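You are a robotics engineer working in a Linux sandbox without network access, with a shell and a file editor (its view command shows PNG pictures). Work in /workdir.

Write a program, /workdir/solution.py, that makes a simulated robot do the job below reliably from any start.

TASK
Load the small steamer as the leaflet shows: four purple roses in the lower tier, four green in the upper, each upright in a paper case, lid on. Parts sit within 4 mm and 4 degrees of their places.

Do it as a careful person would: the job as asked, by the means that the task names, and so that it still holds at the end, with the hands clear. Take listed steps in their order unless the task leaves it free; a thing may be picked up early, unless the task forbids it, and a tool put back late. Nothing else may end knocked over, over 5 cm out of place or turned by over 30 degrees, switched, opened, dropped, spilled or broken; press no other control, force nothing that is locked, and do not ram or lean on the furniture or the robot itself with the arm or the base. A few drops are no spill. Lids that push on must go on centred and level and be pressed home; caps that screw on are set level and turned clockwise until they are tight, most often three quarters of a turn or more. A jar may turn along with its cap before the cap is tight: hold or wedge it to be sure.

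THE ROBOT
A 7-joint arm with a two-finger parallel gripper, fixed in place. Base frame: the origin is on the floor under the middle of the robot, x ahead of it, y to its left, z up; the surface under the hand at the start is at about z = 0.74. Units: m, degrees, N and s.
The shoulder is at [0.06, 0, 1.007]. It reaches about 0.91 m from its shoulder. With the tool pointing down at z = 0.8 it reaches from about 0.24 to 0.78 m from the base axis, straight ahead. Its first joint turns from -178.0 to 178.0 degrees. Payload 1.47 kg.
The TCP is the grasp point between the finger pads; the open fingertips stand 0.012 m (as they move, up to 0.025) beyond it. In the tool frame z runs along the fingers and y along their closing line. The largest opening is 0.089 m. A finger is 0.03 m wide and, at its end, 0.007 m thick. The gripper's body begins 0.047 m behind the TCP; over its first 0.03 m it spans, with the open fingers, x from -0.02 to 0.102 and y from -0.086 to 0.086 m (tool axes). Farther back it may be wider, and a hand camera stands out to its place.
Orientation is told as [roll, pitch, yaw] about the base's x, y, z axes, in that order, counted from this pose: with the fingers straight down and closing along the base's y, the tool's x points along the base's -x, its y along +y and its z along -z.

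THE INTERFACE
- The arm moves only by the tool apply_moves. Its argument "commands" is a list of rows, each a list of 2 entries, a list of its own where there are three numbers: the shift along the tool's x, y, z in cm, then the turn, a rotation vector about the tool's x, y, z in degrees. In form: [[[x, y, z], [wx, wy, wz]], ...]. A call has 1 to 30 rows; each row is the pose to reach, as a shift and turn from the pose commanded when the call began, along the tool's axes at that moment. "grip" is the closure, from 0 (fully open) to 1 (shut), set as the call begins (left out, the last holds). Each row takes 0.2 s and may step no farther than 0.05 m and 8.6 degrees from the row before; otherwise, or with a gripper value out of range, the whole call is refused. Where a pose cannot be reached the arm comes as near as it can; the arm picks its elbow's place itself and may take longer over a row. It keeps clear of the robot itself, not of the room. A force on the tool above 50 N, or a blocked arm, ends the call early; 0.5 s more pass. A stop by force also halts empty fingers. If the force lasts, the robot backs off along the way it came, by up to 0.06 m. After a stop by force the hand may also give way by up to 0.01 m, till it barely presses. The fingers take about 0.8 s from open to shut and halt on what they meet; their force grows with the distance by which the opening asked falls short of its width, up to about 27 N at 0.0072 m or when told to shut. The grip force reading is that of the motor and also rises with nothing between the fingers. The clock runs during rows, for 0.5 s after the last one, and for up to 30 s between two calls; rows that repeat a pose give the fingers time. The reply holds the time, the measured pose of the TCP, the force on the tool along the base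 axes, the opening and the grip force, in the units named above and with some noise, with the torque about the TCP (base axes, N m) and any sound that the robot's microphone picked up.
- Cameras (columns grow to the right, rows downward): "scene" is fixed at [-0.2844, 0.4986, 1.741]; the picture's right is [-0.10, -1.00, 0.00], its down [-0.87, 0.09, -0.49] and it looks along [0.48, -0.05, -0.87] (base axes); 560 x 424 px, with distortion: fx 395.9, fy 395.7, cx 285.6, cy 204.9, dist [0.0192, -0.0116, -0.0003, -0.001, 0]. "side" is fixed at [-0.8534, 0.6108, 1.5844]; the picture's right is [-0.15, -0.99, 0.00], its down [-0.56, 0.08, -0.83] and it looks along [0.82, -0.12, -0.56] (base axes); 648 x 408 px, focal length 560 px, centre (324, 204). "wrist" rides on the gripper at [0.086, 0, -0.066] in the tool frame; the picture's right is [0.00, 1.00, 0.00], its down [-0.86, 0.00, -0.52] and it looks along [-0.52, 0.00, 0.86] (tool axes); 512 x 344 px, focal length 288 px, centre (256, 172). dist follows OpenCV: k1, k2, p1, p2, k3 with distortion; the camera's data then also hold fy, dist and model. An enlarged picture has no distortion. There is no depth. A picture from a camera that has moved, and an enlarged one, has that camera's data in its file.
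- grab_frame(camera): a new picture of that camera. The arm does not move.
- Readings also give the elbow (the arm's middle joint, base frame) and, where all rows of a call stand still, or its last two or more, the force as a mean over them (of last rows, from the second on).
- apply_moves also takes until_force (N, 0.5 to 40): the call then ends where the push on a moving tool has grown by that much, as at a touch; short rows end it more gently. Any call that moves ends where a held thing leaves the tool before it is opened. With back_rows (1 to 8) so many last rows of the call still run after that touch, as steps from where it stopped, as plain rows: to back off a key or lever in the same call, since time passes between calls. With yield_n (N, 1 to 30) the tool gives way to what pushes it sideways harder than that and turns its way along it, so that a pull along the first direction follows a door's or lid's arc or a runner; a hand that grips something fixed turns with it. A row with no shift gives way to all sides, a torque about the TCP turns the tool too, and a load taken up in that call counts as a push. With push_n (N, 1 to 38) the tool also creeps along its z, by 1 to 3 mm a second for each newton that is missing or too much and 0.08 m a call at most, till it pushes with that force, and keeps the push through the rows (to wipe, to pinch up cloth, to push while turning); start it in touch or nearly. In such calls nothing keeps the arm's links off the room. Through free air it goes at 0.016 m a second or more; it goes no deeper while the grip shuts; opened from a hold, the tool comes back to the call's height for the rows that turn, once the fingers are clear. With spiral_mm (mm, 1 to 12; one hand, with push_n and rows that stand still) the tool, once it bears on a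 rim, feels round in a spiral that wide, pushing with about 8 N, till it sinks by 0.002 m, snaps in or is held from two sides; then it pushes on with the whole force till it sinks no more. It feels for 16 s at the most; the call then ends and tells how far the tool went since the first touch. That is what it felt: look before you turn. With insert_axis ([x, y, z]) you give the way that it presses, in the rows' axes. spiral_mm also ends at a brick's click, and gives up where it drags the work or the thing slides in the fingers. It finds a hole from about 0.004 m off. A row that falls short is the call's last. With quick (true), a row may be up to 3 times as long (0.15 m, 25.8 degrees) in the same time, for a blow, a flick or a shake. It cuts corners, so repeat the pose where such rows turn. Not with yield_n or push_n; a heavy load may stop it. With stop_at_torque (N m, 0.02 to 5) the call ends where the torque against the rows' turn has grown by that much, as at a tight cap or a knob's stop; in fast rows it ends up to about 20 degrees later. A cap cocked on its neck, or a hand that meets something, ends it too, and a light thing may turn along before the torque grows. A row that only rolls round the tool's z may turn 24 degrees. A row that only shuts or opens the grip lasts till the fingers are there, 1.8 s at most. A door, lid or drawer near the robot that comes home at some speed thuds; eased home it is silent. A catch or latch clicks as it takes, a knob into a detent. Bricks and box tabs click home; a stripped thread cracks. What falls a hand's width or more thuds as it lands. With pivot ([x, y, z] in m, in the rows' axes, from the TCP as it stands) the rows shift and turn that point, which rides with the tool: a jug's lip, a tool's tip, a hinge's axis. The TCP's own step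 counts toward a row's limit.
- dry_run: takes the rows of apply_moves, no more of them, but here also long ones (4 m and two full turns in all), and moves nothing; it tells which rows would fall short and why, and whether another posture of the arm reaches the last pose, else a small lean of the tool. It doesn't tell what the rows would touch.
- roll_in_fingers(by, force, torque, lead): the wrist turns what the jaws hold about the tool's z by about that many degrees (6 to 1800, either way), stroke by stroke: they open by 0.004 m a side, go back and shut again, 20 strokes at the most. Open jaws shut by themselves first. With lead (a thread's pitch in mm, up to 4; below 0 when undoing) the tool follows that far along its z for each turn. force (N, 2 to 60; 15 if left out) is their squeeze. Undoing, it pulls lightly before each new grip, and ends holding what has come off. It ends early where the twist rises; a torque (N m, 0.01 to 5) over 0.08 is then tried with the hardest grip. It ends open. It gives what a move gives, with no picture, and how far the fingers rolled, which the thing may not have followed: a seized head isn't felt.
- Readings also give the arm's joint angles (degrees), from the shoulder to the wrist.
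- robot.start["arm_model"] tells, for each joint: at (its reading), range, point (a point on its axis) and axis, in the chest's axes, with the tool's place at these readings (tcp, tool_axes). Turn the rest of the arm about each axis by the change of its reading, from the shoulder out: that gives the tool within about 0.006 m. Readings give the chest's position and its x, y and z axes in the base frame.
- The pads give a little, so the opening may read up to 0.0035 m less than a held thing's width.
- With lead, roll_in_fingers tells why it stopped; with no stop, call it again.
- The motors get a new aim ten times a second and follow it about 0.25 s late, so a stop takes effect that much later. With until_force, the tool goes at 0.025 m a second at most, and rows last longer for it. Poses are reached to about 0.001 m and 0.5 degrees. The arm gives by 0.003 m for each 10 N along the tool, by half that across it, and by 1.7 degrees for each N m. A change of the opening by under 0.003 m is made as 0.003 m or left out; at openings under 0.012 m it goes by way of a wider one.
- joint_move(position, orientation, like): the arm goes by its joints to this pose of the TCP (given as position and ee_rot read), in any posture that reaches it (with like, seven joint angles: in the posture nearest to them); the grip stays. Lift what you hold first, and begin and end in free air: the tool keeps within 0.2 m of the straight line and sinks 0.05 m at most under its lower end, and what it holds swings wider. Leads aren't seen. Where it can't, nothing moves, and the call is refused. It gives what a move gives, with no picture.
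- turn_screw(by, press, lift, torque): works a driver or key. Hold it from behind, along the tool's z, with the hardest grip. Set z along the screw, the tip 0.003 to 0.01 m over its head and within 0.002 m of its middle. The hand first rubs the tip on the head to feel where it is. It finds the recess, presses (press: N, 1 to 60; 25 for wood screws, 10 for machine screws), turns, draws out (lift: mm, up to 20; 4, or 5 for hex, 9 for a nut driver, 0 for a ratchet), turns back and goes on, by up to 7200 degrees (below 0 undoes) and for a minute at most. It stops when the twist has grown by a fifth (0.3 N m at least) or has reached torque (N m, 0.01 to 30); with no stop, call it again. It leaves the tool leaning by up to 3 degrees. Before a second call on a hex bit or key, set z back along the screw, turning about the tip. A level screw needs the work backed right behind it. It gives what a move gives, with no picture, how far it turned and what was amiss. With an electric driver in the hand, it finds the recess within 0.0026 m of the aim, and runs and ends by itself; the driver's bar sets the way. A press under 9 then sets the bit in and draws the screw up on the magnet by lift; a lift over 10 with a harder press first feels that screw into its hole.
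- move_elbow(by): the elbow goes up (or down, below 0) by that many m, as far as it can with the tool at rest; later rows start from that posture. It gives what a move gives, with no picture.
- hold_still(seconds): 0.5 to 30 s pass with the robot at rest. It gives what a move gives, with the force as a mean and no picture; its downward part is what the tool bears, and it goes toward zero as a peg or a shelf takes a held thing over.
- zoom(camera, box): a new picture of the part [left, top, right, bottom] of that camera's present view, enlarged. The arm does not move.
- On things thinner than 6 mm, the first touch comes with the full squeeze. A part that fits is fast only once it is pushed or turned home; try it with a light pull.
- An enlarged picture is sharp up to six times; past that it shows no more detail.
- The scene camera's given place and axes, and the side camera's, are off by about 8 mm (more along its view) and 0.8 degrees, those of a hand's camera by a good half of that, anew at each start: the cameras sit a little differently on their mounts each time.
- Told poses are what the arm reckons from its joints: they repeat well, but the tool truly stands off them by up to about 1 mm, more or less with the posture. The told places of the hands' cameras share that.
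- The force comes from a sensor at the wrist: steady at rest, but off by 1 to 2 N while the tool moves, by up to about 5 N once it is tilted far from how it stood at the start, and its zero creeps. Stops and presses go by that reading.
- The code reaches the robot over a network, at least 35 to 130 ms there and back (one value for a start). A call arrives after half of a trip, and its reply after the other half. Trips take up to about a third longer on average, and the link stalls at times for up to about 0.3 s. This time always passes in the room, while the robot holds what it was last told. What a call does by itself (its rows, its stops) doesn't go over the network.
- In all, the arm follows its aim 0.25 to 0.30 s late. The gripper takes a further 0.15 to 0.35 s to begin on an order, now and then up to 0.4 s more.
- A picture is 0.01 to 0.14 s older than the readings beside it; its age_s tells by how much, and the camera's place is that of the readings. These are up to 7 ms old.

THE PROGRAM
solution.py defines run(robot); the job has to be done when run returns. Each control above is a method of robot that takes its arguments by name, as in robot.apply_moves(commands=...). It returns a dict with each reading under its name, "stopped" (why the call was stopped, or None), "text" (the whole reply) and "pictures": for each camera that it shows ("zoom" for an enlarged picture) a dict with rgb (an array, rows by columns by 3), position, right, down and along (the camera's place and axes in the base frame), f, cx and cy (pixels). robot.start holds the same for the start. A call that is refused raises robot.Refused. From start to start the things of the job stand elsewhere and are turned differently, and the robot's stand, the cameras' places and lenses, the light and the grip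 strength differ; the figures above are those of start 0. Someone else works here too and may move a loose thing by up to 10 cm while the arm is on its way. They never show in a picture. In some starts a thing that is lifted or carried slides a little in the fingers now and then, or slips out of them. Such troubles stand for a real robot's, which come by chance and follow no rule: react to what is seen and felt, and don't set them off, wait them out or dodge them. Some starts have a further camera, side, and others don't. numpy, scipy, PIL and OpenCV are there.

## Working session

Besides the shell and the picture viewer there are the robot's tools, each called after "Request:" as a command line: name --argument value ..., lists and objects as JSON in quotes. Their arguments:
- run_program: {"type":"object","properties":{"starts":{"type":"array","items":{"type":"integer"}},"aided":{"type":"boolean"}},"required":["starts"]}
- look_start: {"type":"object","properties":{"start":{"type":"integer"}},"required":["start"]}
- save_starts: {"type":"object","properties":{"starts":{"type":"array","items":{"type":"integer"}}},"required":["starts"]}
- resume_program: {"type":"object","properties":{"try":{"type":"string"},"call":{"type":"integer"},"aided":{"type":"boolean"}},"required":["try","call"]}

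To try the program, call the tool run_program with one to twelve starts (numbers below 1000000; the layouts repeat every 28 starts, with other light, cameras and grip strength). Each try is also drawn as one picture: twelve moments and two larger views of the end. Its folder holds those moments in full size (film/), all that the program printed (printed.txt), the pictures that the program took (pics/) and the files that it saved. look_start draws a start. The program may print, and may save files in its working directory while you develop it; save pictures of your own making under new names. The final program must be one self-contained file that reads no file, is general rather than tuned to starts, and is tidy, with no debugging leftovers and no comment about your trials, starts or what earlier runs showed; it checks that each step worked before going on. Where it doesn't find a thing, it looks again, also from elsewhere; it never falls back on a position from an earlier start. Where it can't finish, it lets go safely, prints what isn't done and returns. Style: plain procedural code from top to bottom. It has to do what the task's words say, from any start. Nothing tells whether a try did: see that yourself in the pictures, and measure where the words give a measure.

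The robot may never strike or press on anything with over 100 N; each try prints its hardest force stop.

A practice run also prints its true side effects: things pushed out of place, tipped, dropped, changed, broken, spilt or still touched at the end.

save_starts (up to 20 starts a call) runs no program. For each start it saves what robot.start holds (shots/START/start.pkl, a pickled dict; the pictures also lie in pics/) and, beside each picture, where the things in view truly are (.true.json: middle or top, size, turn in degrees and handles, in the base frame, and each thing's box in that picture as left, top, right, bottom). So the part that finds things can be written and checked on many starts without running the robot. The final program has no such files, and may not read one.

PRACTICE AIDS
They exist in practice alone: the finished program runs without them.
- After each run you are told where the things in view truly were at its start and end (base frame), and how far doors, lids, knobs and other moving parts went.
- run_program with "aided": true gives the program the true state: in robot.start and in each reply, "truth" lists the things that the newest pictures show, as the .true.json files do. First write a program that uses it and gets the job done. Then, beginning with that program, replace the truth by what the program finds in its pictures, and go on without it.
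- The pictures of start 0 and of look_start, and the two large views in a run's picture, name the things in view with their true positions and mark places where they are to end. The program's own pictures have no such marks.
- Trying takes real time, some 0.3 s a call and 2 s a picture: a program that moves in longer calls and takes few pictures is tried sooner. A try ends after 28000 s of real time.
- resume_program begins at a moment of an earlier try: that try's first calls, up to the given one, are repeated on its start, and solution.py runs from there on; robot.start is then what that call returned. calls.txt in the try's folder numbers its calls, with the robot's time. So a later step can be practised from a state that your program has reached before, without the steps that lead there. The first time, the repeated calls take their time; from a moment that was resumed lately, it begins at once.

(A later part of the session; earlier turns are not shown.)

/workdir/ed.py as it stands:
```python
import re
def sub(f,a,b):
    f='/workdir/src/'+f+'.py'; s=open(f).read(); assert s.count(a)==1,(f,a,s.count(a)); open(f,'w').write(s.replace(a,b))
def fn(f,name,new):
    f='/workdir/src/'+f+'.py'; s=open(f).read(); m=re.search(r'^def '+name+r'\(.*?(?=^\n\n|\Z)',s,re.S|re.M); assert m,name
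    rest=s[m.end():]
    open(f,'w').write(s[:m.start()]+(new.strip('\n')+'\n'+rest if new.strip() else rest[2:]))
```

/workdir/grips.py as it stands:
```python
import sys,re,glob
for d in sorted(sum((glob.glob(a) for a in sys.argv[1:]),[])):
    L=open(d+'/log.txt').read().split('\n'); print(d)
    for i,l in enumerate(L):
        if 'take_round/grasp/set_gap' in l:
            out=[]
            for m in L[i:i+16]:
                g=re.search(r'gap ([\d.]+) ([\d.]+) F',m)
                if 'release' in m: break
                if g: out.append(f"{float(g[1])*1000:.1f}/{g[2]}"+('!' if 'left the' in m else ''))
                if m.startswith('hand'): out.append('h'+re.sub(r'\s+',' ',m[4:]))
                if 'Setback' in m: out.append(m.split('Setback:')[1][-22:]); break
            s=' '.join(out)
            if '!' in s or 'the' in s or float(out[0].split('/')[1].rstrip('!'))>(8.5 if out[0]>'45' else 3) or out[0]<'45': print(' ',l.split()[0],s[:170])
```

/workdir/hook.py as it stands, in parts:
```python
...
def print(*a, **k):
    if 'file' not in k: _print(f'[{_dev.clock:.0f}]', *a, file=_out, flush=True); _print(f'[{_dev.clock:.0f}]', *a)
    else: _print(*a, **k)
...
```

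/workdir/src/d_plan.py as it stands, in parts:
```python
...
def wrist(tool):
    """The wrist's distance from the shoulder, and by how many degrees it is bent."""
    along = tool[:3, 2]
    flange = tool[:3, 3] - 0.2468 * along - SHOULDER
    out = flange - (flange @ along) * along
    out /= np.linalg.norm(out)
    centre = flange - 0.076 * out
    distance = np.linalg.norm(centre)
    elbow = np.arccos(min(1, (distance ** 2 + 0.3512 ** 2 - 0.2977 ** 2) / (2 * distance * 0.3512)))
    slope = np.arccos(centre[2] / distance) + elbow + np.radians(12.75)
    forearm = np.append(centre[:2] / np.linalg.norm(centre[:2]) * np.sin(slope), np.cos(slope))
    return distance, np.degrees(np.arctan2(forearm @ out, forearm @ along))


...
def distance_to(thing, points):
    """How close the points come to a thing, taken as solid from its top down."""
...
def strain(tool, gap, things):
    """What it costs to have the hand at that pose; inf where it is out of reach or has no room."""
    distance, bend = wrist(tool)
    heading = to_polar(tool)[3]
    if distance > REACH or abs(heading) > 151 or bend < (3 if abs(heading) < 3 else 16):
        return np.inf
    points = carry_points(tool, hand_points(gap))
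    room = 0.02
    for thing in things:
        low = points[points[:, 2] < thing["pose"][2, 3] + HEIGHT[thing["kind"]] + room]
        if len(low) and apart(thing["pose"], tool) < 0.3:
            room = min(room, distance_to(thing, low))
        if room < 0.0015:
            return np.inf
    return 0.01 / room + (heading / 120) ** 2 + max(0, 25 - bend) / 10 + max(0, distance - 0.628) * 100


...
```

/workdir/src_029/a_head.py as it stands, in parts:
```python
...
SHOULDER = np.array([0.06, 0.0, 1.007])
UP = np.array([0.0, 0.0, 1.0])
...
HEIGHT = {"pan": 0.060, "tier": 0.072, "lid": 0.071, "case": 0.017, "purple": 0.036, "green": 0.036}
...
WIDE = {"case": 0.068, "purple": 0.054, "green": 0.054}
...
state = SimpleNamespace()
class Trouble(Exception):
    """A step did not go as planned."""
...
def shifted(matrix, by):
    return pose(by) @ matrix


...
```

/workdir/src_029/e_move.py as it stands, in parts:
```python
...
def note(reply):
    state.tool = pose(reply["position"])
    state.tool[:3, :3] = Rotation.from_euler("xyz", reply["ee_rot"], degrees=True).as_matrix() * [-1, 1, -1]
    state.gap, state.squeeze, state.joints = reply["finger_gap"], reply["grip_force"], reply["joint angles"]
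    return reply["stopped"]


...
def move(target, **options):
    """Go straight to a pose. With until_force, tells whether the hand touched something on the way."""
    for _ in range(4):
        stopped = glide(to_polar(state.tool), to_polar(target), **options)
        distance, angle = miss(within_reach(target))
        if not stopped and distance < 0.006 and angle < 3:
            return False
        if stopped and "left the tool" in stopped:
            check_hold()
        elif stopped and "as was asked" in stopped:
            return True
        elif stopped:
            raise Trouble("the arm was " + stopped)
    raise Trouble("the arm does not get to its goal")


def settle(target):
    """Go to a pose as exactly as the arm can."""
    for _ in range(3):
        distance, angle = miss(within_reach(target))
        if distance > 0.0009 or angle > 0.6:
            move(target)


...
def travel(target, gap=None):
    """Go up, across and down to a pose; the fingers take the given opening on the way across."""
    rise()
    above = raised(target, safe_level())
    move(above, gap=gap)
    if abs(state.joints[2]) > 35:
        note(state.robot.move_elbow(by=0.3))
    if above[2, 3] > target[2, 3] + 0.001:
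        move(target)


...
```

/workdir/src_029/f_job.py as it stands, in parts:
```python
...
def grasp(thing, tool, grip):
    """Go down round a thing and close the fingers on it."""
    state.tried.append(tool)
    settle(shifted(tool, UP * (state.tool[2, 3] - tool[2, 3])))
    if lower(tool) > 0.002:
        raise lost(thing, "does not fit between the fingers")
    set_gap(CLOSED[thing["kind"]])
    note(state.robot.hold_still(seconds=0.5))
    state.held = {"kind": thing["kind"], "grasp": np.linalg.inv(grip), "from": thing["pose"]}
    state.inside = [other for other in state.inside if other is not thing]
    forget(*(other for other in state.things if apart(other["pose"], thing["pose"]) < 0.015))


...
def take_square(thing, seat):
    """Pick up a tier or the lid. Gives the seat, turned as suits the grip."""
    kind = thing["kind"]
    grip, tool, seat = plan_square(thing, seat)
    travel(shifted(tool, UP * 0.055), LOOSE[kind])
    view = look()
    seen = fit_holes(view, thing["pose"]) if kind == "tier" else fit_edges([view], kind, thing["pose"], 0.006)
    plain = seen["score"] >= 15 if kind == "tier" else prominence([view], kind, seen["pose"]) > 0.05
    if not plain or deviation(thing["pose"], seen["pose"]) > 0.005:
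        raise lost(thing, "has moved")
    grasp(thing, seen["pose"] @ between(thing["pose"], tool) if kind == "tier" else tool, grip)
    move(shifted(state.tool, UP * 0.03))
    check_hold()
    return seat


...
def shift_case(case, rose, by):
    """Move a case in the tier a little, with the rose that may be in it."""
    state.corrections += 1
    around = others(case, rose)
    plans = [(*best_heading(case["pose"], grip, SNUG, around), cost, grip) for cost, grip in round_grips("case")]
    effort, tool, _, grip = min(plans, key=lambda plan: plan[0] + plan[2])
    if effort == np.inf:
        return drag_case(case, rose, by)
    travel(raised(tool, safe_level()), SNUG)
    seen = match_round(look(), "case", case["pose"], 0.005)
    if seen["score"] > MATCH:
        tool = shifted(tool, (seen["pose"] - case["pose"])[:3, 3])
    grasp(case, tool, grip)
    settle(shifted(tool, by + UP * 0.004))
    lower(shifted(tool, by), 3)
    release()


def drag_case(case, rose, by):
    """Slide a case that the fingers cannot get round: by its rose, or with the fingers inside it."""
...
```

View /workdir/v/t.png

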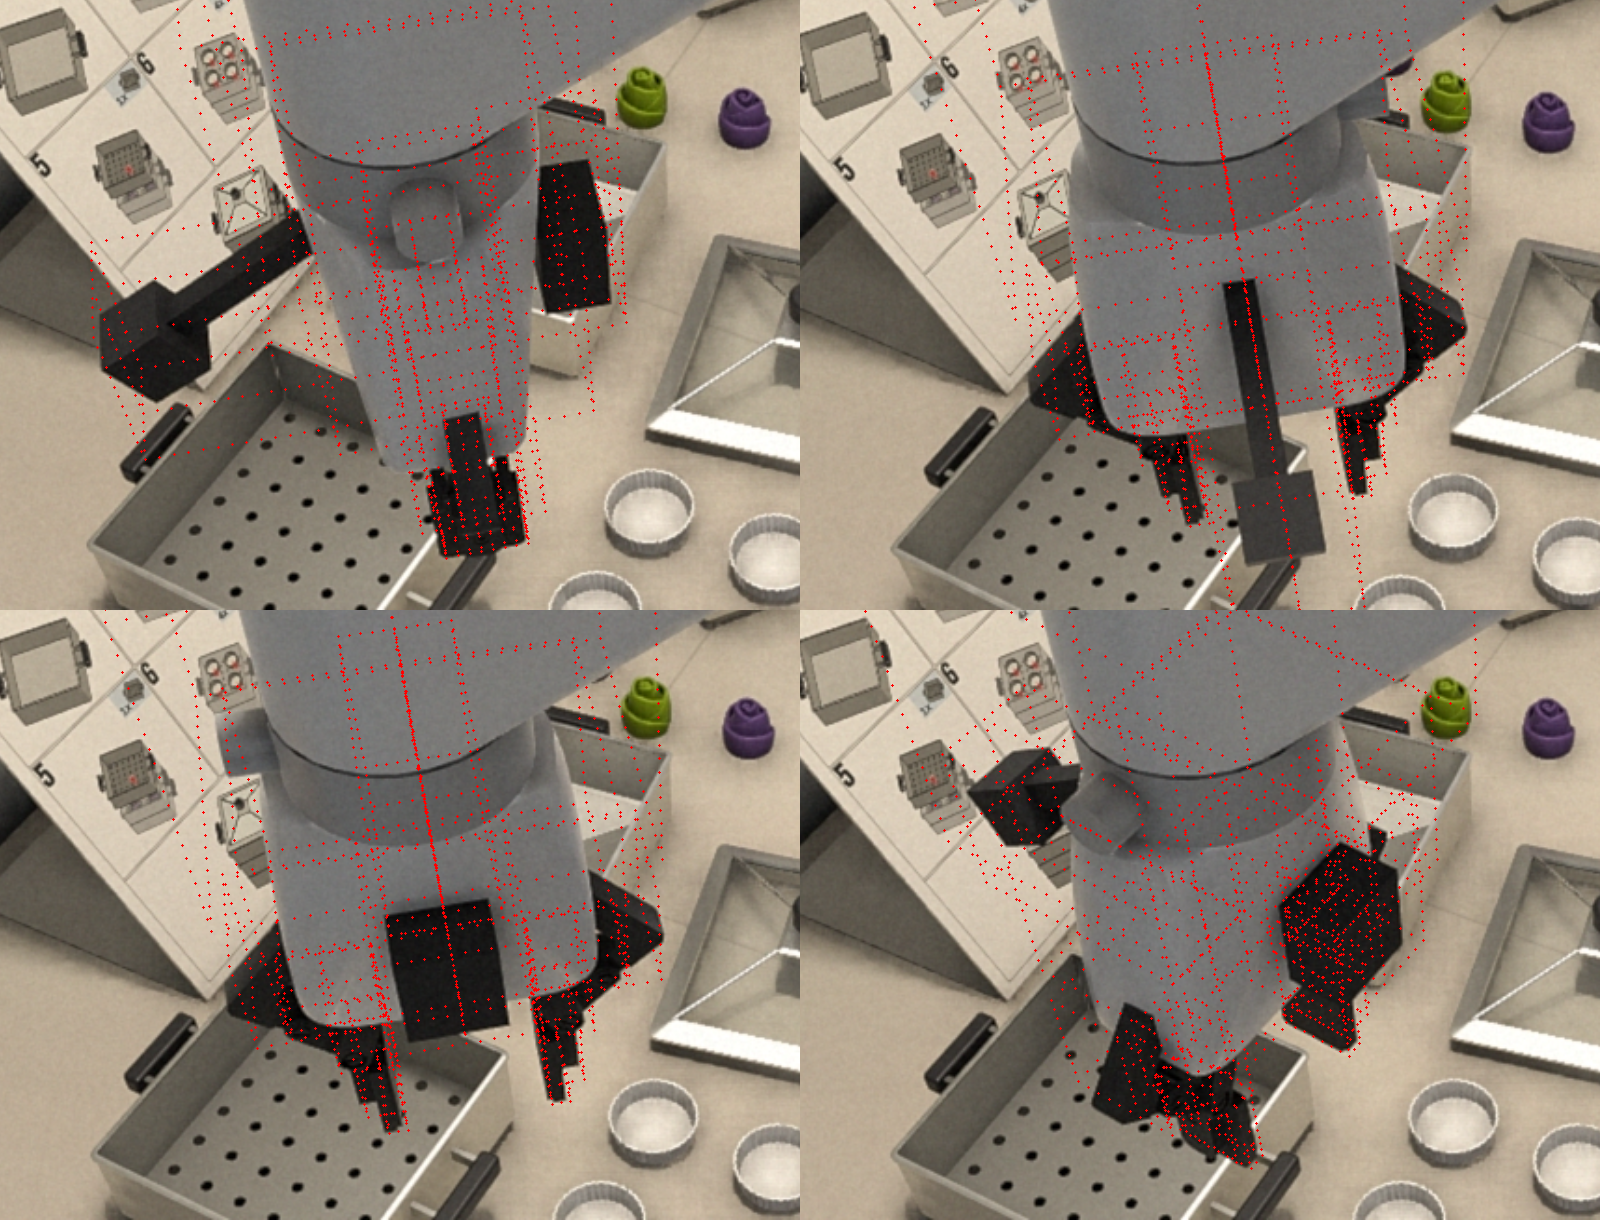

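```bash
cd /workdir && python - <<'E'
from ed import *
sub('d_plan','''    """The wrist's distance from the shoulder, and by how many degrees it is bent."""''','''    """The wrist's distance from the shoulder, by how many degrees it is bent, and its place."""''')
sub('d_plan','''    return distance, np.degrees(np.arctan2(forearm @ out, forearm @ along))''','''    return distance, np.degrees(np.arctan2(forearm @ out, forearm @ along)), centre + SHOULDER''')
sub('d_plan','''    distance, bend = wrist(tool)''','''    distance, bend, joint = wrist(tool)''')
sub('d_plan','''            room = min(room, distance_to(thing, low))
''','''            room = min(room, distance_to(thing, low))
        if joint[2] < thing["pose"][2, 3] + HEIGHT[thing["kind"]] + 0.08:
            room = min(room, distance_to(thing, [joint]) - 0.06)
''')
sub('e_move','''    state.gap, state.squeeze, state.joints = reply["finger_gap"], reply["grip_force"], reply["joint angles"]
''','''    state.gap, state.squeeze, state.joints = reply["finger_gap"], reply["grip_force"], reply["joint angles"]
    state.force = np.linalg.norm(reply["ft_force"])
''')
sub('e_move','''        elif stopped:
            raise Trouble("the arm was " + stopped)
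''','''        elif stopped or state.force > 12:
            raise Trouble("the arm was " + (stopped or "held up"))
''')
sub('e_move','''    if above[2, 3] > target[2, 3] + 0.001:
        move(target)
''','''    if above[2, 3] > target[2, 3] + 0.001 and move(target, until_force=5):
        raise Trouble("the hand touched something on its way down")
''')
sub('f_job','''    state.tried.append(tool)
    settle(shifted(tool, UP * (state''','''    settle(shifted(tool, UP * (state''')
sub('f_job','''    kind = thing["kind"]
    travel(shifted(tool, UP * 0.045), WIDE[kind])''','''    kind = thing["kind"]
    state.tried.append(tool)
    travel(shifted(tool, UP * 0.045), WIDE[kind])''')
sub('f_job','''        return drag_case(case, rose, by)
''','''        return drag_case(case, rose, by)
    state.tried.append(tool)
''')
E
grep -n "state.squeeze" src/*.py; python grips.py 'runs/027*' | grep -v '^  \[[0-9]*\] [45]' | head -70
```

```text
src/e_move.py:8:    state.gap, state.squeeze, state.joints = reply["finger_gap"], reply["grip_force"], reply["joint angles"]
runs/027_start26
  [291] 38.0/2.4 37.6/1.5 h 0.54 [-0.4 0.1] 20 37.6/2.2 37.6/1.7 h 0.53 [0.92 0.31] 20 37.6/2.0 37.6/1.8 37.6/1.4
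  [411] 38.4/1.9 38.4/1.5 h 0.5 [0.38 0.37] 10 38.4/1.9 38.4/1.6 h 0.54 [0.56 0.24] 10 38.4/1.7 38.4/1.3 38.4/1.2
  [448] 38.4/1.9 38.0/0.9 h 0.59 [1.85 0.94] 10 38.0/1.4 38.0/1.5 h 0.58 [1.9 0.98] 10 38.0/1.0 38.0/0.9 38.0/1.5 38.0/1.2
  [725] 38.0/2.6 38.0/1.8 h 0.51 [0.39 0.05] 10 38.0/1.7 38.0/1.5 h 0.49 [0.76 0.03] 10 38.0/1.9 38.0/2.2 38.0/1.9
  [765] 37.6/2.0 37.6/1.4 h 0.52 [0.72 0.38] 10 37.6/1.2 37.6/1.4 h 0.54 [0.66 0.25] 10 37.6/1.7 37.6/1.5 37.6/0.9 37.6/1.5
  [806] 38.0/2.2 38.0/1.6 h 0.61 [2.29 1.35] 10 38.0/1.6 38.0/1.1 h 0.58 [2.04 0.88] 10 38.0/0.9 38.0/1.5 38.0/2.4
  [841] 37.6/1.8 37.6/1.9 h 0.49 [ 1.23 -0.9 ] 0 37.6/2.0 37.6/2.0 h 0.4 [ 1.04 -1.04] 0 37.6/2.1 37.6/1.3 37.6/1.9
runs/027_start28
  [386] 37.7/1.9 37.7/1.7 h 0.45 [0.65 0.87] 10 37.7/1.5 37.7/1.4 h 0.55 [0.86 0.98] 10 37.7/1.3 37.7/1.6 37.7/1.4 37.7/1.4
  [430] 37.2/2.7 37.2/1.7 h 0.5 [-0.2 -0.32] 10 37.2/2.0 37.2/1.6 h 0.56 [-0.44 -0.37] 10 37.2/2.0 37.2/2.2 37.2/1.9
  [468] 37.7/2.2 37.7/2.5 h 0.45 [1.32 0.78] 10 37.7/1.3 37.7/1.1 h 0.43 [2.71 0.9 ] 10 37.7/1.3 37.7/1.3 37.7/1.8
  [510] 37.7/2.4 37.7/2.3 h 0.55 [ 1.89 -0.12] 10 37.7/1.9 37.7/1.6 h 0.51 [1.68 0.48] 10 37.7/1.4 37.7/1.7 37.7/2.1
  [764] 38.9/4.4! 37.9/1.2 h 0.44 [-0.32 -0.95] 10 37.9/1.9 37.9/1.4 h 0.44 [ 0.3 -0.07] 10 37.9/1.8 37.9/1.4 37.9/1.3
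  [808] 38.4/1.8 37.9/1.9 h 0.5 [ 2.32 -0.53] 10 37.9/1.5 37.9/1.8 h 0.54 [ 1.27 -1.22] 10 37.9/2.1 37.9/1.6 37.9/1.8
  [848] 37.9/2.3 37.9/2.0 h 0.49 [0.53 0.53] 10 37.9/1.6 37.9/2.5 h 0.46 [2.07 0.72] 10 37.9/2.4 37.9/2.4 37.9/2.3
  [890] 37.9/3.9 37.7/1.8 h 0.35 [ 1.86 -0.91] 0 37.7/2.1 37.7/2.1 h 0.34 [ 1.45 -0.22] 0 37.7/2.1 37.7/2.1 37.7/2.1
runs/027_start29
  [434] 38.0/2.0 38.0/2.2 h 0.55 [0.82 0.38] 10 38.0/1.9 38.0/1.9 h 0.54 [0.2 0.37] 10 38.0/2.4 38.0/2.2 38.0/2.5
  [472] 37.6/2.0 37.6/1.5 h 0.35 [ 0.74 -1.2 ] 5 37.6/1.8 37.6/1.7 h 0.37 [ 0.43 -1. ] 5 37.6/1.5 37.6/1.8 37.6/1.4
  [510] 38.0/1.8 38.0/2.2 h 0.54 [-0.3 0.64] 10 38.0/1.3 38.0/1.8 h 0.51 [0.2 0.54] 10 38.0/1.8 38.0/2.1 38.0/1.7
  [551] 37.6/2.1 37.6/0.9 h 0.53 [ 1.86 -0.48] 10 37.6/1.3 37.6/1.3 h 0.53 [ 2.63 -0.88] 10 37.6/1.7 37.6/1.4 37.6/1.4
  [844] 38.0/2.4 38.0/2.2 h 0.55 [ 1.2 -1.37] 10 38.0/2.0 38.0/1.8 h 0.51 [ 3.17 -0.6 ] 10 as slid in the fingers
  [895] 36.4/3.2 36.4/2.9 h 0.54 [1.41 0.44] 10 36.4/2.6 36.4/2.9 h 0.54 [ 1.4 -0.07] 10 36.4/3.1 36.4/2.8 36.4/2.6
  [936] 37.6/1.9 37.6/2.8 h 0.53 [-0.59 -0.56] 10 37.6/2.9 37.6/2.7 h 0.55 [-0.44 -0.92] 10 37.6/2.5 37.6/2.8 37.6/2.1
  [974] 37.6/2.1 37.6/1.5 h 0.48 [-0.49 -1.05] 10 37.6/2.3 37.6/1.6 37.6/1.9 h 0.46 [ 0.69 -0.74] 10 37.6/1.1 37.6/2.2 37.6/1.4 37.6/1.4
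  [1018] 37.6/2.5 37.2/2.1 h 0.42 [ 1.14 -1.54] 0 37.2/2.1 37.2/1.3 h 0.38 [ 3.61 -1.92] 0 as slid in the fingers
  [1062] 38.0/1.9 38.0/1.2 h 0.49 [ 0.04 -1.28] 0 38.0/2.2 38.0/1.6 h 0.39 [-0.38 -1.16] 0 38.0/2.1 38.0/2.3 38.0/1.5 38.0/2.4
runs/027_start30
  [370] 38.4/2.2 42.0/1.7! ose is not in the hand
  [397] 37.6/1.6! 37.6/1.2 h 0.57 [0.3 1.01] 20 37.6/1.3 37.6/0.7 h 0.58 [-0.34 1.06] 20 37.6/0.9 37.6/1.1 37.6/1.5
  [436] 38.0/2.4 38.0/2.5 h 0.71 [1.39 1.23] 50 38.0/2.0 38.0/1.5 h 0.69 [1.33 1.19] 50 38.0/1.4 38.0/2.1 38.0/2.0
  [524] 38.0/2.2 38.0/1.8 h 0.49 [0.23 1.47] 10 38.0/2.0 38.0/1.7 h 0.49 [3.12 2.85] 10 as slid in the fingers
  [571] 37.6/1.7 37.6/1.0 h 0.48 [-1.41 0.71] 10 37.6/1.7 37.6/1.8 h 0.46 [-0.4 0.59] 10 37.6/1.8 37.6/1.9 37.6/1.5
  [611] 38.0/2.0 38.0/2.2 h 0.53 [0.09 0.09] 10 38.0/1.7 38.0/1.6 h 0.5 [1.06 0.31] 10 38.0/1.9 38.0/2.4 38.0/2.3
  [909] 38.4/1.5 38.4/1.8 h 0.59 [0.24 0.77] 20 38.4/1.6 38.4/1.5 h 0.56 [ 1.68 -0.12] 20 38.4/1.7 38.4/2.0 38.4/1.9
  [970] 38.4/2.4 38.4/2.0 h 0.61 [-0.39 0.59] 20 38.4/1.6 38.4/1.6 h 0.56 [-0.28 0.74] 20 38.4/1.2 38.4/1.3 38.4/1.8
  [1010] 38.4/1.6 37.6/0.5 h 0.56 [ 1.55 -0.07] 10 37.6/1.8 37.6/1.6 h 0.52 [1.44 0.05] 10 37.6/1.0 37.6/2.0 37.6/1.9
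  [1048] 38.4/2.2 38.4/2.1 h 0.52 [0.59 0.59] 10 38.4/2.1 38.4/1.8 h 0.45 [0.51 0.35] 10 38.4/2.0 38.4/2.4 38.4/1.6
runs/027_start32
  [325] 38.1/2.1 38.1/2.3 h 0.6 [1.08 0.55] 10 38.1/2.3 38.1/2.2 h 0.6 [1.49 0.35] 10 38.1/1.6 38.1/2.2 38.1/2.4
  [366] 38.1/2.6 38.1/2.1 h 0.58 [0.44 1.31] 15 38.1/2.0 38.1/2.7 h 0.49 [1.18 1.42] 15 38.1/2.1 38.1/1.8 38.1/2.3
  [404] 38.1/2.4 38.1/1.8 h 0.59 [2.48 1.11] 10 38.1/1.5 38.1/1.5 38.1/1.8 h 0.51 [3.15 1.22] 10 as slid in the fingers
  [455] 37.5/1.9 37.5/1.3 h 0.57 [1.69 0.33] 10 37.5/0.8 37.5/1.6 h 0.51 [3.03 1.16] 10 as slid in the fingers
  [504] 38.1/1.8 38.1/1.1! 38.1/1.4 h 0.52 [0.96 1.03] 10 38.1/1.3 38.1/0.7 38.1/0.6 h 0.48 [1.64 1.06] 10 38.1/1.5 38.1/0.9 38.1/1.0
  [577] 38.4/1.8 38.1/1.5 h 0.51 [ 0.16 -0.07] 10 38.4/1.2 38.4/1.6 h 0.44 [0.72 0.06] 10 38.4/1.3 38.4/1.6 38.4/1.6
  [837] 39.9/0.1! 38.1/1.6 h 0.52 [0.13 0.51] 20 38.1/1.2 38.1/1.5 h 0.51 [0.23 0.14] 20 38.1/1.6 38.1/1.9 38.1/1.0 38.1/1.5 38.1/1.4
  [903] 37.5/1.8 37.5/1.5 h 0.48 [-0.92 0.4 ] 15 37.5/1.7 37.5/1.6 h 0.46 [-0.59 0.29] 15 37.5/2.2 37.5/1.5 37.5/1.6
  [942] 38.4/1.4 38.4/1.8 h 0.47 [0.61 0.49] 10 38.4/1.2 38.4/1.9 h 0.49 [0.34 1.09] 10 38.4/1.7 38.4/1.7 38.4/1.5
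  [978] 37.5/1.8 37.5/1.7 h 0.36 [1.88 0.52] 0 37.5/1.5 37.5/1.1 h 0.39 [2.81 0.76] 0 37.5/1.3 37.5/1.2 37.5/1.3
runs/027_start33
  [399] 38.5/2.2 38.5/1.3 h 0.54 [2.24 0.13] 10 38.5/1.6 38.5/1.2 h 0.51 [ 2.06 -0.17] 10 38.5/2.0 38.5/1.2 38.5/2.1
  [441] 38.5/1.1 38.5/1.9 h 0.55 [0.39 0.71] 10 38.5/1.8 38.5/1.7 h 0.53 [0.6 0.45] 10 38.5/2.3 38.5/2.3 38.5/1.6
  [480] 38.1/2.4 38.1/2.0 h 0.5 [1.43 0.09] 10 38.1/2.0 38.1/2.5 h 0.49 [1.85 0.62] 10 38.1/1.9 38.1/1.8 38.1/1.8
  [517] 38.1/1.1 38.1/1.8! 38.1/1.5 h 0.47 [1.96 1.87] 10 38.1/1.0 38.1/1.7 38.1/1.3 h 0.48 [1.46 1.76] 10 38.1/1.2 38.1/1.5 38.1/1.7
  [859] 38.1/1.7 38.1/1.8 h 0.47 [ 1.33 -0.26] 10 38.1/1.8 38.1/2.6 h 0.47 [ 1.73 -0.34] 10 38.1/1.6 38.1/2.1 38.1/2.2
  [901] 37.7/2.5 37.7/1.1 h 0.52 [1.09 0.39] 10 37.7/1.3 37.7/1.6 37.7/1.4 h 0.58 [ 0.73 -0.89] 10 37.7/1.2 37.7/1.4 37.7/1.0 37.7/1.6
  [946] 38.5/1.8! 38.1/1.6 h 0.46 [ 1.31 -0.08] 10 38.1/1.8 38.1/1.9 h 0.46 [ 0.74 -0.39] 10 38.1/1.4 38.1/1.3 38.1/1.6 38.1/1.9 38.1/2.1
  [984] 38.1/2.1 38.1/1.7 h 0.44 [ 1.81 -0.65] 0 38.1/1.7 38.1/2.3 h 0.38 [ 1.08 -0.34] 0 38.1/2.2 38.1/1.7 38.1/1.6 38.1/2.6 38.1/2.2
runs/027_start34
  [336] 38.0/2.3 38.0/2.0 h 0.57 [ 0.79 -0.47] 20 38.0/2.3 38.0/1.9 h 0.54 [ 0.79 -0.49] 20 38.0/1.6 38.0/2.3 38.0/2.1 38.0/1.8
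  [378] 38.3/1.6 38.3/1.4 h 0.45 [ 0.18 -0.59] 10 38.3/1.5 38.3/1.2 h 0.51 [-0.17 -0.58] 10 38.3/1.2 38.3/1.6 38.3/1.5
  [443] 38.3/2.3 38.3/1.8 h 0.53 [ 1.12 -0.37] 10 38.3/1.7 38.3/1.3 h 0.53 [ 0.64 -0.41] 10 38.3/1.5 38.3/1.5 38.3/1.7 38.3/1.8
  [479] 38.0/2.2 38.0/1.5 h 0.46 [1.3 0.19] 0 38.0/2.0 38.0/1.6 h 0.52 [ 0.91 -0.92] 0 38.0/1.4 38.0/1.7 38.0/2.2
  [783] 38.3/1.8 38.0/1.4 h 0.44 [-0.8 -0.3] 10 38.0/1.0 38.0/1.5 h 0.44 [-0.06 -0.85] 10 38.0/1.8 38.0/1.7 38.0/1.3
  [824] 38.3/1.4 38.0/1.7! 37.7/0.0 ose is not in the hand
  [852] 38.0/2.2 38.0/2.2 h 0.38 [3.56 0.96] 10 as slid in the fingers
  [890] 37.7/2.0 37.7/1.2 h 0.46 [-0.9 -1.42] 10 37.7/1.5 37.7/0.9 h 0.48 [-0.86 -0.87] 10 37.7/1.4 37.7/1.4 37.7/1.4
  [930] 38.0/2.5 38.0/2.0 h 0.48 [-1.49 -1.51] 10 38.0/1.9 38.0/2.2 h 0.4 [-0.37 -1.15] 10 38.0/1.5 38.0/1.6 38.0/2.0
runs/027_start35
```

```bash
cd /workdir && for s in 68 64; do grep hold_still runs/030_start$s/calls.txt | awk '{printf "%s(%s) ", $1, $2}'; echo; done; python - <<'E'
for s in (68,64):
    L=[l.split() for l in open(f'/workdir/runs/030_start{s}/calls.txt')]
    p=0
    print(s)
    for n,t,_,k in L:
        if int(n)>385: print(f"{n}{ {'apply_moves':'m','grab_frame':'F','hold_still':'H'}.get(k,k)}{float(t)-p:.1f}",end='\n' if k=='hold_still' else ' ')
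        p=float(t)
    print()
E
cat > solution.py <<'E'
def run(robot):
    print({k: robot.start[k] for k in ('stopped','clock','position','ft_force','finger_gap','grip_force')})
E
```

```text
40(85.0) 62(127.4) 82(166.8) 102(206.6) 123(252.1) 142(296.6) 163(333.0) 180(361.6) 200(398.2) 217(425.4) 237(460.8) 257(499.3) 278(535.3) 297(575.3) 318(608.6) 338(647.8) 359(688.2) 380(731.7) 401(780.0) 422(820.2) 443(861.6) 464(899.6) 483(936.5) 504(973.7) 
41(86.6) 63(128.0) 84(169.3) 104(210.0) 120(239.3) 139(279.6) 161(327.1) 183(369.3) 203(404.5) 216(425.2) 233(452.2) 252(488.1) 273(526.9) 294(561.8) 315(601.0) 337(641.9) 357(679.5) 377(721.3) 397(764.8) 417(804.5) 436(839.1) 451(865.1) 472(903.7) 487(928.0) 512(974.4) 
68
386F0.0 387m1.9 388m3.5 389m1.2 390m1.6 391m2.0 392m6.6 393F0.1 394m6.6 395move_elbow1.0 396m2.4 397F0.1 398m2.6 399m1.2 400m1.4 401H1.1
402m2.0 403F0.0 404m3.7 405m5.2 406F0.1 407m1.8 408m3.1 409m1.2 410m1.2 411m2.1 412m2.4 413F0.0 414m5.5 415move_elbow0.9 416m2.4 417F0.1 418m1.0 419m2.6 420m1.2 421m2.7 422H1.0
423m2.1 424F0.1 425m3.6 426m5.0 427F0.1 428m1.9 429m3.0 430m1.2 431m1.5 432m2.0 433m3.0 434F0.1 435m6.5 436move_elbow0.9 437m2.4 438F0.1 439m1.1 440m2.6 441m1.2 442m1.9 443H1.1
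444m2.0 445F0.1 446m3.6 447m5.0 448F0.1 449m1.9 450m1.2 451m3.1 452m1.2 453m1.2 454m2.0 455m1.8 456F0.1 457m4.0 458m2.4 459F0.1 460m1.2 461m2.6 462m1.2 463m2.1 464H1.1
465m2.0 466F0.1 467m3.6 468m4.0 469F0.1 470m1.9 471m3.1 472m1.2 473m1.2 474m2.0 475m2.1 476F0.0 477m7.0 478F0.1 479m1.0 480m3.4 481m1.2 482m1.9 483H1.0
484m1.5 485m1.0 486m1.2 487m1.6 488m2.0 489m6.6 490F0.1 491m1.2 492F0.1 493m2.9 494F0.1 495m4.6 496move_elbow1.6 497F0.1 498m3.1 499m2.3 500F0.0 501m3.0 502m1.2 503m1.9 504H1.1
505m2.0 506m3.6 507m3.9 508m1.4 509F0.2 510m1.7 511m1.0 512m1.6 513m1.3 514m1.4 515m3.0 516F0.1 517m4.6 518F0.1 519m1.1 520joint_move2.0 
64
386m1.4 387m2.1 388m6.5 389F0.0 390m5.6 391m2.6 392F0.1 393m1.3 394m2.6 395m1.2 396m1.5 397H1.1
398m2.0 399F0.1 400m3.6 401m5.7 402F0.1 403m1.9 404m2.9 405m1.3 406m1.2 407m2.0 408m3.0 409F0.1 410m4.7 411m2.4 412F0.1 413m1.3 414m2.6 415m1.2 416m2.4 417H1.1
418m2.0 419F0.1 420m3.7 421m5.0 422F0.1 423m1.9 424m2.9 425m1.3 426m1.2 427m2.1 428m2.8 429F0.1 430m3.2 431F0.1 432m1.0 433m3.5 434m1.3 435m1.2 436H1.1
437m1.2 438m1.0 439m1.3 440m1.6 441m2.0 442m2.9 443F0.1 444m5.9 445m2.5 446F0.1 447m1.1 448m2.6 449m1.2 450m1.4 451H1.1
452m2.1 453F0.1 454m3.7 455m5.6 456F0.2 457m1.9 458m3.1 459m1.2 460m1.2 461m2.2 462m1.9 463F0.1 464m4.4 465m2.5 466F0.1 467m1.1 468m1.0 469m2.6 470m1.3 471m1.2 472H1.1
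473m1.3 474F0.1 475m2.7 476m2.0 477F0.1 478m3.7 479F0.1 480m4.4 481m2.4 482F0.1 483m1.1 484m2.6 485m1.2 486m1.5 487H1.0
488m2.1 489F0.1 490m3.7 491m4.6 492F0.1 493m1.9 494m3.2 495m1.2 496m1.4 497m2.1 498m2.2 499F0.1 500m1.1 501F0.1 502m3.0 503F0.1 504m4.6 505F0.1 506m5.3 507m2.2 508F0.1 509m3.0 510m1.2 511m1.8 512H1.1
513m2.0 514m3.7 515m4.5 516m1.4 517F0.1 518m1.7 519m1.6 520m1.3 521m1.2 522m3.9 523F0.1 524m4.4 525F0.1 526m1.1 527joint_move2.7 
```

Request:
resume_program --try "030_start68" --call 443

```text
start 68: the program ran to its end; ended at 862 s after 0 calls; force stops 0; side effects: mini rose green broken; mini rose green is still touched; picture: runs/033_start68/film.png
truly, at the start (base frame, m): small steamer pan middle [0.661, -0.042, 0.77], turned -86.0 degrees; small steamer tier middle [0.696, 0.333, 0.776], turned 75.0 degrees; paper case middle [0.599, 0.144, 0.748], turned 28.0 degrees; purple dough rose middle [0.379, -0.274, 0.758], turned 16.0 degrees; paper case middle [0.423, 0.213, 0.748], turned -92.0 degrees; purple dough rose middle [0.491, -0.269, 0.758], turned -33.0 degrees; paper case middle [0.398, 0.3, 0.748], turned -149.0 degrees; purple dough rose middle [0.629, -0.476, 0.758], turned 0.0 degrees; paper case middle [0.444, 0.486, 0.748], turned -125.0 degrees; purple dough rose middle [0.553, -0.567, 0.758], turned 32.0 degrees; small steamer tier middle [0.654, -0.302, 0.776], turned -81.0 degrees; paper case middle [0.486, 0.3, 0.748], turned 10.0 degrees; green dough rose middle [0.5, -0.181, 0.758], turned 125.0 degrees; paper case middle [0.707, 0.139, 0.748], turned -130.0 degrees; green dough rose middle [0.505, -0.35, 0.758], turned 42.0 degrees; paper case middle [0.414, 0.394, 0.748], turned -121.0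 degrees
truly, at the end (base frame, m): small steamer pan middle [0.661, -0.042, 0.77], turned -86.0 degrees; small steamer tier middle [0.662, -0.042, 0.886], turned -86.0 degrees; paper case middle [0.62, -0.004, 0.812], turned 164.0 degrees; purple dough rose middle [0.62, -0.004, 0.825], turned 56.0 degrees; paper case middle [0.62, -0.004, 0.873], turned 95.0 degrees; purple dough rose middle [0.626, -0.084, 0.825], turned 36.0 degrees; paper case middle [0.626, -0.084, 0.873], turned 115.0 degrees; purple dough rose middle [0.698, 0.0, 0.825], turned 93.0 degrees; paper case middle [0.627, -0.084, 0.812], turned 12.0 degrees; purple dough rose middle [0.704, -0.08, 0.825], turned 34.0 degrees; small steamer tier middle [0.662, -0.042, 0.825], turned -86.0 degrees; paper case middle [0.698, 0.0, 0.873], turned 83.0 degrees; green dough rose middle [0.5, -0.181, 0.758], turned 125.0 degrees; paper case middle [0.699, 0.0, 0.812], turned -39.0 degrees; green dough rose middle [0.699, 0.001, 0.886], turned 141.0 degrees; paper case middle [0.704, -0.078, 0.873], turned -151.0 degrees
{'stopped': None, 'clock': 861.6, 'position': [0.3733, -0.3962, 0.7721], 'ft_force': [-0.6, -0.3, 0.2], 'finger_gap': 0.0375, 'grip_force': 1.1}
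```

```bash
cd /workdir && python - <<'E'
import glob
for d in sorted(glob.glob('runs/030*')+glob.glob('runs/027*')):
    L=[l.split() for l in open(d+'/calls.txt')]
    print(d[5:], *[f"{float(L[i-1][1])-float(L[i-2][1]):.1f}" for i,l in enumerate(L) if l[3]=='hold_still'])
E
grep -h "grasp/set_gap" runs/027_start3[2-4]/log.txt | sed 's/.*grasp.set_gap//; s/p .*gap/gap/; s/ F.*\]//' | tr '\n' ';' | head -c 2500
```

```text
027_start26 1.4 1.4 1.7 1.3 1.1 1.2 1.2 1.1 2.2 1.2 1.2 1.2 1.7 1.4 1.7 1.4 1.3 1.2 1.1 1.2 1.2 1.4
027_start28 1.5 2.0 2.0 1.8 1.3 2.3 1.2 2.0 1.2 1.7 1.7 2.1 2.0 1.5 1.5 2.3 1.9 1.4 1.2 1.4 1.5
027_start29 1.4 1.3 1.7 1.4 1.6 1.9 1.4 1.4 1.4 1.2 1.2 1.9 1.4 1.8 1.9 2.0 1.2 1.4 1.4 1.4 1.2 1.2 1.4 1.5
027_start30 1.4 1.6 1.7 1.4 1.9 1.5 1.4 1.2 2.2 1.3 1.3 1.4 1.5 1.4 1.4 1.4 1.4 1.8 1.5 1.8 1.2 2.8 1.2 1.2 1.2 2.1 1.5
027_start32 1.7 1.2 1.2 1.5 1.2 1.2 1.4 1.3 1.3 2.3 1.2 1.3 2.4 1.4 1.2 1.2 1.4 2.4 1.2 1.2 1.4 1.3 1.4
027_start33 1.6 2.0 1.2 1.3 1.8 1.4 2.3 1.3 1.8 1.2 2.0 1.5 1.5 2.1 2.0 1.4 1.4 1.5 2.0 1.3 2.0
027_start34 1.4 2.0 1.3 1.5 1.3 1.3 1.5 1.3 1.4 1.5 1.5 1.9 2.0 1.5 2.0 2.0 1.5 1.3 1.5 1.5 1.3 1.3 2.6 1.8
027_start35 1.4 1.2 1.4 1.2 1.8 1.4 1.3 2.3 1.2 1.2 1.2 1.4 1.9 1.4 1.9 1.2 1.2 1.1 1.2 1.8 1.2 1.4 1.9
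027_start39 1.4 1.4 1.4 1.4 1.1 1.2 1.2 2.4 1.4 1.2 1.6 1.2 1.1 1.4 1.4 1.4 1.2 1.2 1.2 1.9
027_start47 1.6 1.4 1.4 1.4 1.2 1.2 1.2 1.3 1.3 2.4 1.4 1.5 1.2 1.6 1.5 1.4 1.5 1.2 2.4 2.0
027_start49 1.4 1.8 1.2 1.2 1.2 1.2 1.4 1.3 1.4 1.4 1.8 1.4 2.0 1.4 1.2 1.2 1.2 1.3 1.2 1.6 1.4 2.0
027_start52 1.7 1.3 2.0 1.3 1.9 1.5 1.5 1.2 1.8 1.3 1.5 1.3 1.4 1.5 2.0 1.3 1.5 1.2 1.5 2.5 1.5 2.0
030_start60 1.5 1.8 1.8 1.4 2.3 1.6 1.3 1.3 1.2 1.4 1.9 1.9 1.7 1.9 2.0 1.2 1.2 1.4 1.9 2.1 1.4
030_start61 1.3 1.2 2.2 1.4 1.1 1.2 1.3 1.3 1.2 1.2 1.5 1.1 1.2 1.2 1.4 1.2 1.1 2.4 1.2 1.9
030_start62 1.5 1.9 1.4 1.2 1.2 1.6 1.2 1.2 1.4 1.5 1.2 1.6 1.4 1.4 1.4 1.7 1.2 1.2 1.4 1.2 1.2 1.4 1.9
030_start63 1.5 1.2 1.2 1.2 1.2 1.4 1.2 1.4 2.0 1.4 1.4 1.4 1.9 1.3 1.4 1.4 1.5 1.2 1.2 1.2 1.9 1.9
030_start64 1.2 1.9 1.4 1.2 1.4 1.4 1.4 2.3 2.0 1.2 1.3 1.5 1.1 1.6 1.2 1.8 1.5 1.2 1.5 2.4 1.2 1.4 1.2 1.5 1.8
030_start65 1.4 1.2 1.4 1.8 1.2 1.3 1.2 1.3 1.4 1.3 1.2 1.4 1.2 1.4 2.0 2.0 1.4 1.3 1.4 1.5 1.2 1.5 1.4 2.0
030_start66 1.4 1.5 1.2 1.2 1.2 1.2 1.2 1.2 1.2 1.2 1.5 1.5 1.5 1.6 1.5 1.5 2.0 1.2 1.9 1.5 1.2 1.2 1.5 1.3 2.0
030_start67 1.5 1.4 1.8 1.4 2.0 1.4 1.1 1.3 2.1 1.2 1.5 1.4 2.0 1.4 2.0 1.4 2.1 1.4 2.1 1.2 1.9
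030_start68 1.6 2.4 2.0 1.8 1.3 1.4 1.9 2.2 2.0 1.2 2.1 1.9 2.2 1.6 1.2 2.1 1.9 2.0 1.4 2.7 1.9 2.1 1.9 1.9
030_start69 1.4 1.6 1.9 1.4 1.4 1.9 2.0 1.4 1.2 1.4 1.2 1.8 1.4 1.7 1.4 1.7 1.7 1.2 1.1 1.4 1.4 2.0
030_start70 1.4 1.4 1.4 1.2 1.3 1.2 1.2 1.2 1.4 1.2 1.2 1.4 1.4 1.4 1.2 1.4 1.5 1.2 2.1
030_start71 1.6 1.4 1.9 1.4 1.1 1.3 1.1 1.2 1.2 1.2 1.4 1.4 1.4 1.4 1.3 1.2 1.2 1.2 1.1 1.3 1.9 1.2 1.1 1.3
 1 gap 0.0033 24.9  ; 1 gap 0.0537 9.7  ; 1 gap 0.0531 7.6  ; 1 gap 0.0525 7.4  ; 1 gap 0.0528 7.8  ; 1 gap 0.0381 2.1  ; 1 gap 0.0381 2.6  ; 1 gap 0.0381 2.4  ; 1 gap 0.0375 1.9  ; 1 gap 0.0381 1.8  ; 1 gap 0.0519 7.2  ; 1 gap 0.0384 1.8  ; 1 gap 0.0033 25.3  ; 1 gap 0.0531 8.3  ; 1 gap 0.0537 9.2  ; 1 gap 0.0525 6.3  ; 1 gap 0.0525 6.0  ; 1 gap 0.0399 0.1 stopped in row 1: the held thing left the tool; the commanded pose is now the measured one ; 1 gap 0.054 11.4  ; 1 gap 0.0375 1.8  ; 1 gap 0.0384 1.4  ; 1 gap 0.0375 1.8  ; 1 gap 0.03 27.7  ; 1 gap 0.003 25.4  ; 1 gap 0.054 10.6  ; 1 gap 0.0529 8.3  ; 1 gap 0.0544 13.0  ; 1 gap 0.0522 7.9  ; 1 gap 0.0385 2.2  ; 1 gap 0.0385 1.1  ; 1 gap 0.0381 2.4  ; 1 gap 0.0381 1.1  ; 1 gap 0.0536 11.1  ; 1 gap 0.0525 7.1  ; 1 gap 0.003 25.5  ; 1 gap 0.0536 10.3  ; 1 gap 0.0525 7.6  ; 1 gap 0.0533 10.4  ; 1 gap 0.0533 9.3  ; 1 gap 0.0381 1.7  ; 1 gap 0.0377 2.5  ; 1 gap 0.0385 1.8 stopped in row 1: the held thing left the tool; the commanded pose is now the measured one ; 1 gap 0.0381 2.1  ; 1 gap 0.03 27.4  ; 1 gap 0.0029 21.4  ; 1 gap 0.0531 9.3  ; 1 gap 0.0545 11.7  ; 1 gap 0.0545 11.8  ; 1 gap 0.0528 8.0  ; 1 gap 0.038 2.3  ; 1 gap 0.0383 1.6  ; 1 gap 0.0545 11.3  ; 1 gap 0.0383 2.3  ; 1 gap 0.038 2.2  ; 1 gap 0.0029 21.0  ; 1 gap 0.0536 8.8  ; 1 gap 0.0525 6.8  ; 1 gap 0.0525 6.6  ; 1 gap 0.0528 7.2  ; 1 gap 0.0536 8.7  ; 1 gap 0.0383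 1.8  ; 1 gap 0.0383 1.4  ; 1 gap 0.038 2.2  ; 1 gap 0.0377 2.0  ; 1 gap 0.038 2.5  ; 1 gap 0.0525 6.9  ; 1 gap 0.0473 0.2 stopped in row 1: the held thing left the tool; the commanded pose is now the measured one ; 1 gap 0.0299 23.5  ;
```

```bash
cd /workdir && cat x1.py | head -60; echo ------; cat x2.py | head -60; ls runs | sed 's/_start.*//' | uniq -c | tr '\n' ' '; grep -h "^CLOSED" runs/*/solution.py | sort | uniq -c; for r in $(ls runs | sed 's/_start.*//' | uniq); do f=$(ls -d runs/${r}_* | head -1); echo $r $(grep -h "^CLOSED" $f/solution.py); done | cut -c1-90 | tail -22; python -c "
import json;d=json.load(open('/workdir/shots/0/pics/000_scene.true.json')) if 0 else None
import glob
f=glob.glob('/workdir/shots/0/**/*.true.json',recursive=True)[0]; t=json.load(open(f)); t=t if isinstance(t,list) else list(t.values())[0]
for x in t[:5]: print(x)"
```

```text
def truth(word, near=None):
    T = [t for t in state.robot.grab_frame(camera="scene")["truth"] if word in t["name"]]
    return T if near is None else min(T, key=lambda t: np.linalg.norm(np.array(t["centre"][:2]) - near[:2]))
def run(robot):
    vars(state).update(robot=robot, mount=np.eye(4), held=None, things=[], stack=[], inside=[], seen=[], shades=[], doubts=[])
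    note(robot.start); T0 = robot.start["truth"]
    take_posture()
    ros = sorted([t for t in T0 if "rose" in t["name"]], key=lambda t: abs(radius(np.array(t["centre"])) - 0.56))
    P = np.array([*ros[0]["centre"][:2], TABLE])
    for h in (0.009, 0.015, 0.018, 0.021, 0.025):
        tool = hand_pose(P + UP * h, bearing(P), 0) @ pose([0, 0, -fingertip(0.038)])
        out = []
        for g in (0.039, 0.038, 0.037, 0.036, 0.035, 0.034, 0.033, 0.032, 0.030, 0.028, 0.026):
            if not out: travel(shifted(tool, UP * 0.03), 0.054); settle(tool)
            set_gap(g); note(robot.hold_still(seconds=0.5)); out.append(f"{g*1000:.0f}:{state.gap*1000:.1f}/{state.squeeze}")
            s = state.squeeze; set_gap(0.048)
            if s > 2.5: break
        print(h, *out)
    rise()
    for kind, word in (("purple", "rose"), ("case", "case")):
        L = sorted([t for t in T0 if word in t["name"]], key=lambda t: abs(radius(np.array(t["centre"])) - 0.56))
        for t, (a, b, drop) in zip(L, ((0, 40, 0.05), (-20, 45, 0.05), (-30, 60, 0.05), (0, 20, 0.15))):
            P = np.array([*t["centre"][:2], TABLE])
            tool = hand_pose(P + UP * 0.012, bearing(P), a) @ pose([0, 0, -fingertip(0.04)])
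            try:
                travel(shifted(tool, UP * 0.03), WIDE[kind]); settle(tool); set_gap(0.0375 if word == "rose" else 0.0495)
                move(shifted(tool, UP * 0.08)); move(hand_pose(P + UP * (drop + 0.03), bearing(P), b)); set_gap(0.075); robot.hold_still(seconds=2)
                rise(); look_at(P); r = robot.grab_frame(camera="wrist")["truth"]
                q = min([x for x in r if word in x["name"]], key=lambda x: np.linalg.norm(np.array(x["centre"][:2]) - P[:2]))
                print(word, a, b, drop, (np.array(q["centre"]) - P).round(3), q["size"], q["tilt"], q["foot_top_z"])
            except Trouble as e: print(e); rise()
------


def tip_over(rose, yaw, upside=False):
    """test mischief: lay a rose on its side"""
    rose["slope"] = 0; P = rose["pose"][:3, 3]; best = (np.inf,)
    for h in range(-150, 151, 15):
        grip = hand_pose(UP * 0.014, 0, 45) @ pose([0, 0, 0.001 - fingertip(0.042)]); R = pose(P, bearing(P) + h)
        best = min(best, (strain(R @ grip, 0.054, others(rose)) + h * 1e-6, R), key=lambda b: b[0])
    if best[0] == np.inf: return False
    R = best[1]; opts = []
    for h in range(-150, 151, 15):
        tool = hand_pose(P + UP * 0.022, bearing(P) + h, -30) @ pose([0, 0, 0.001 - fingertip(0.042)])
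        if strain(tool, 0.054, others(rose)) < 6: opts.append(tool)
    if not opts: return False
    rose["pose"] = R; travel(shifted(R @ grip, UP * 0.045), 0.054); grasp(rose, R @ grip, grip); move(shifted(state.tool, UP * 0.03))
    put_down(opts[yaw % len(opts)]); return True
def run(robot):
    vars(state).update(robot=robot, mount=np.eye(4), held=None, things=[], stack=[], inside=[], seen=[], shades=[], doubts=[], tried=[])
    note(robot.start); take_posture(); calibrate(); search(ALL_THINGS)
    for k, rose in enumerate(known("purple") + known("green")):
        try:
            P = rose["pose"][:3, 3].copy()
            if radius(P) < 0.68 and tip_over(rose, 3 * k): look_at(P + UP * 0.02, distance=0.2); look_at(P + UP * 0.02, 40, distance=0.3)
        except Trouble as e: print(e); state.held = None; rise()
      1 003       1 004       1 005       1 006       1 007       1 008       6 009       3 010       1 011       2 012       2 013       3 014       3 015       3 016       3 017       1 018       3 019       3 020       3 021       3 022       6 023       6 024       6 025       2 026      12 027       3 028       8 029      12 030       1 031       1 032       1 033      36 CLOSED = {"case": 0.0495, "purple": 0.0375, "green": 0.0375, "tier": 0.0, "lid": 0.0}
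     26 CLOSED = {"case": 0.0515, "purple": 0.038, "green": 0.038, "tier": 0.0, "lid": 0.0}
012
013
014
015
016
017
018
019
020
021 CLOSED = {"case": 0.0515, "purple": 0.038, "green": 0.038, "tier": 0.0, "lid": 0.0}
022 CLOSED = {"case": 0.0515, "purple": 0.038, "green": 0.038, "tier": 0.0, "lid": 0.0}
023 CLOSED = {"case": 0.0515, "purple": 0.038, "green": 0.038, "tier": 0.0, "lid": 0.0}
024 CLOSED = {"case": 0.0515, "purple": 0.038, "green": 0.038, "tier": 0.0, "lid": 0.0}
025 CLOSED = {"case": 0.0515, "purple": 0.038, "green": 0.038, "tier": 0.0, "lid": 0.0}
026 CLOSED = {"case": 0.0515, "purple": 0.038, "green": 0.038, "tier": 0.0, "lid": 0.0}
027 CLOSED = {"case": 0.0495, "purple": 0.0375, "green": 0.0375, "tier": 0.0, "lid": 0.0}
028 CLOSED = {"case": 0.0495, "purple": 0.0375, "green": 0.0375, "tier": 0.0, "lid": 0.0}
029 CLOSED = {"case": 0.0495, "purple": 0.0375, "green": 0.0375, "tier": 0.0, "lid": 0.0}
030 CLOSED = {"case": 0.0495, "purple": 0.0375, "green": 0.0375, "tier": 0.0, "lid": 0.0}
031
032 CLOSED = {"case": 0.0495, "purple": 0.0375, "green": 0.0375, "tier": 0.0, "lid": 0.0}
033Traceback (most recent call last):
  File "<string>", line 5, in <module>
    for x in t[:5]: print(x)
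             ~^^^^
TypeError: 'float' object is not subscriptable
```

```bash
cd /workdir && python - <<'E'
import cv2,glob,numpy as np,pickle
fs=sorted(glob.glob('runs/030_start68/pics/*_wrist.png')); 
L=[l.split() for l in open('runs/030_start68/calls.txt')]; F=[int(l[0]) for l in L if l[3]=='grab_frame']; fs=fs[1:]; print(len(fs),len(F))
m=dict(zip(F,fs)); ims=[]
for n in (397,403,406,413,417,424,427,434,438,445,448,456,459,466,469,476):
    im=cv2.imread(m[n]); im=im[0:344,84:428].copy(); cv2.putText(im,str(n),(2,14),0,0.5,(0,0,255),1); ims.append(im)
cv2.imwrite('v/t.png',np.vstack([np.hstack(ims[i:i+4]) for i in range(0,16,4)]))
c=pickle.load(open(sorted(glob.glob('runs/027_start26/view*.pkl'))[8],'rb'))
print([t for t in c['truth'] if 'rose' in t['name']][:1])
E
```

```text
108 108
[{'name': 'purple dough rose', 'centre': [0.673, -0.044, 0.758], 'size': [0.042, 0.042, 0.036], 'yaw': 125.0, 'tilt': 0, 'foot_top_z': [0.74, 0.776]}]
```

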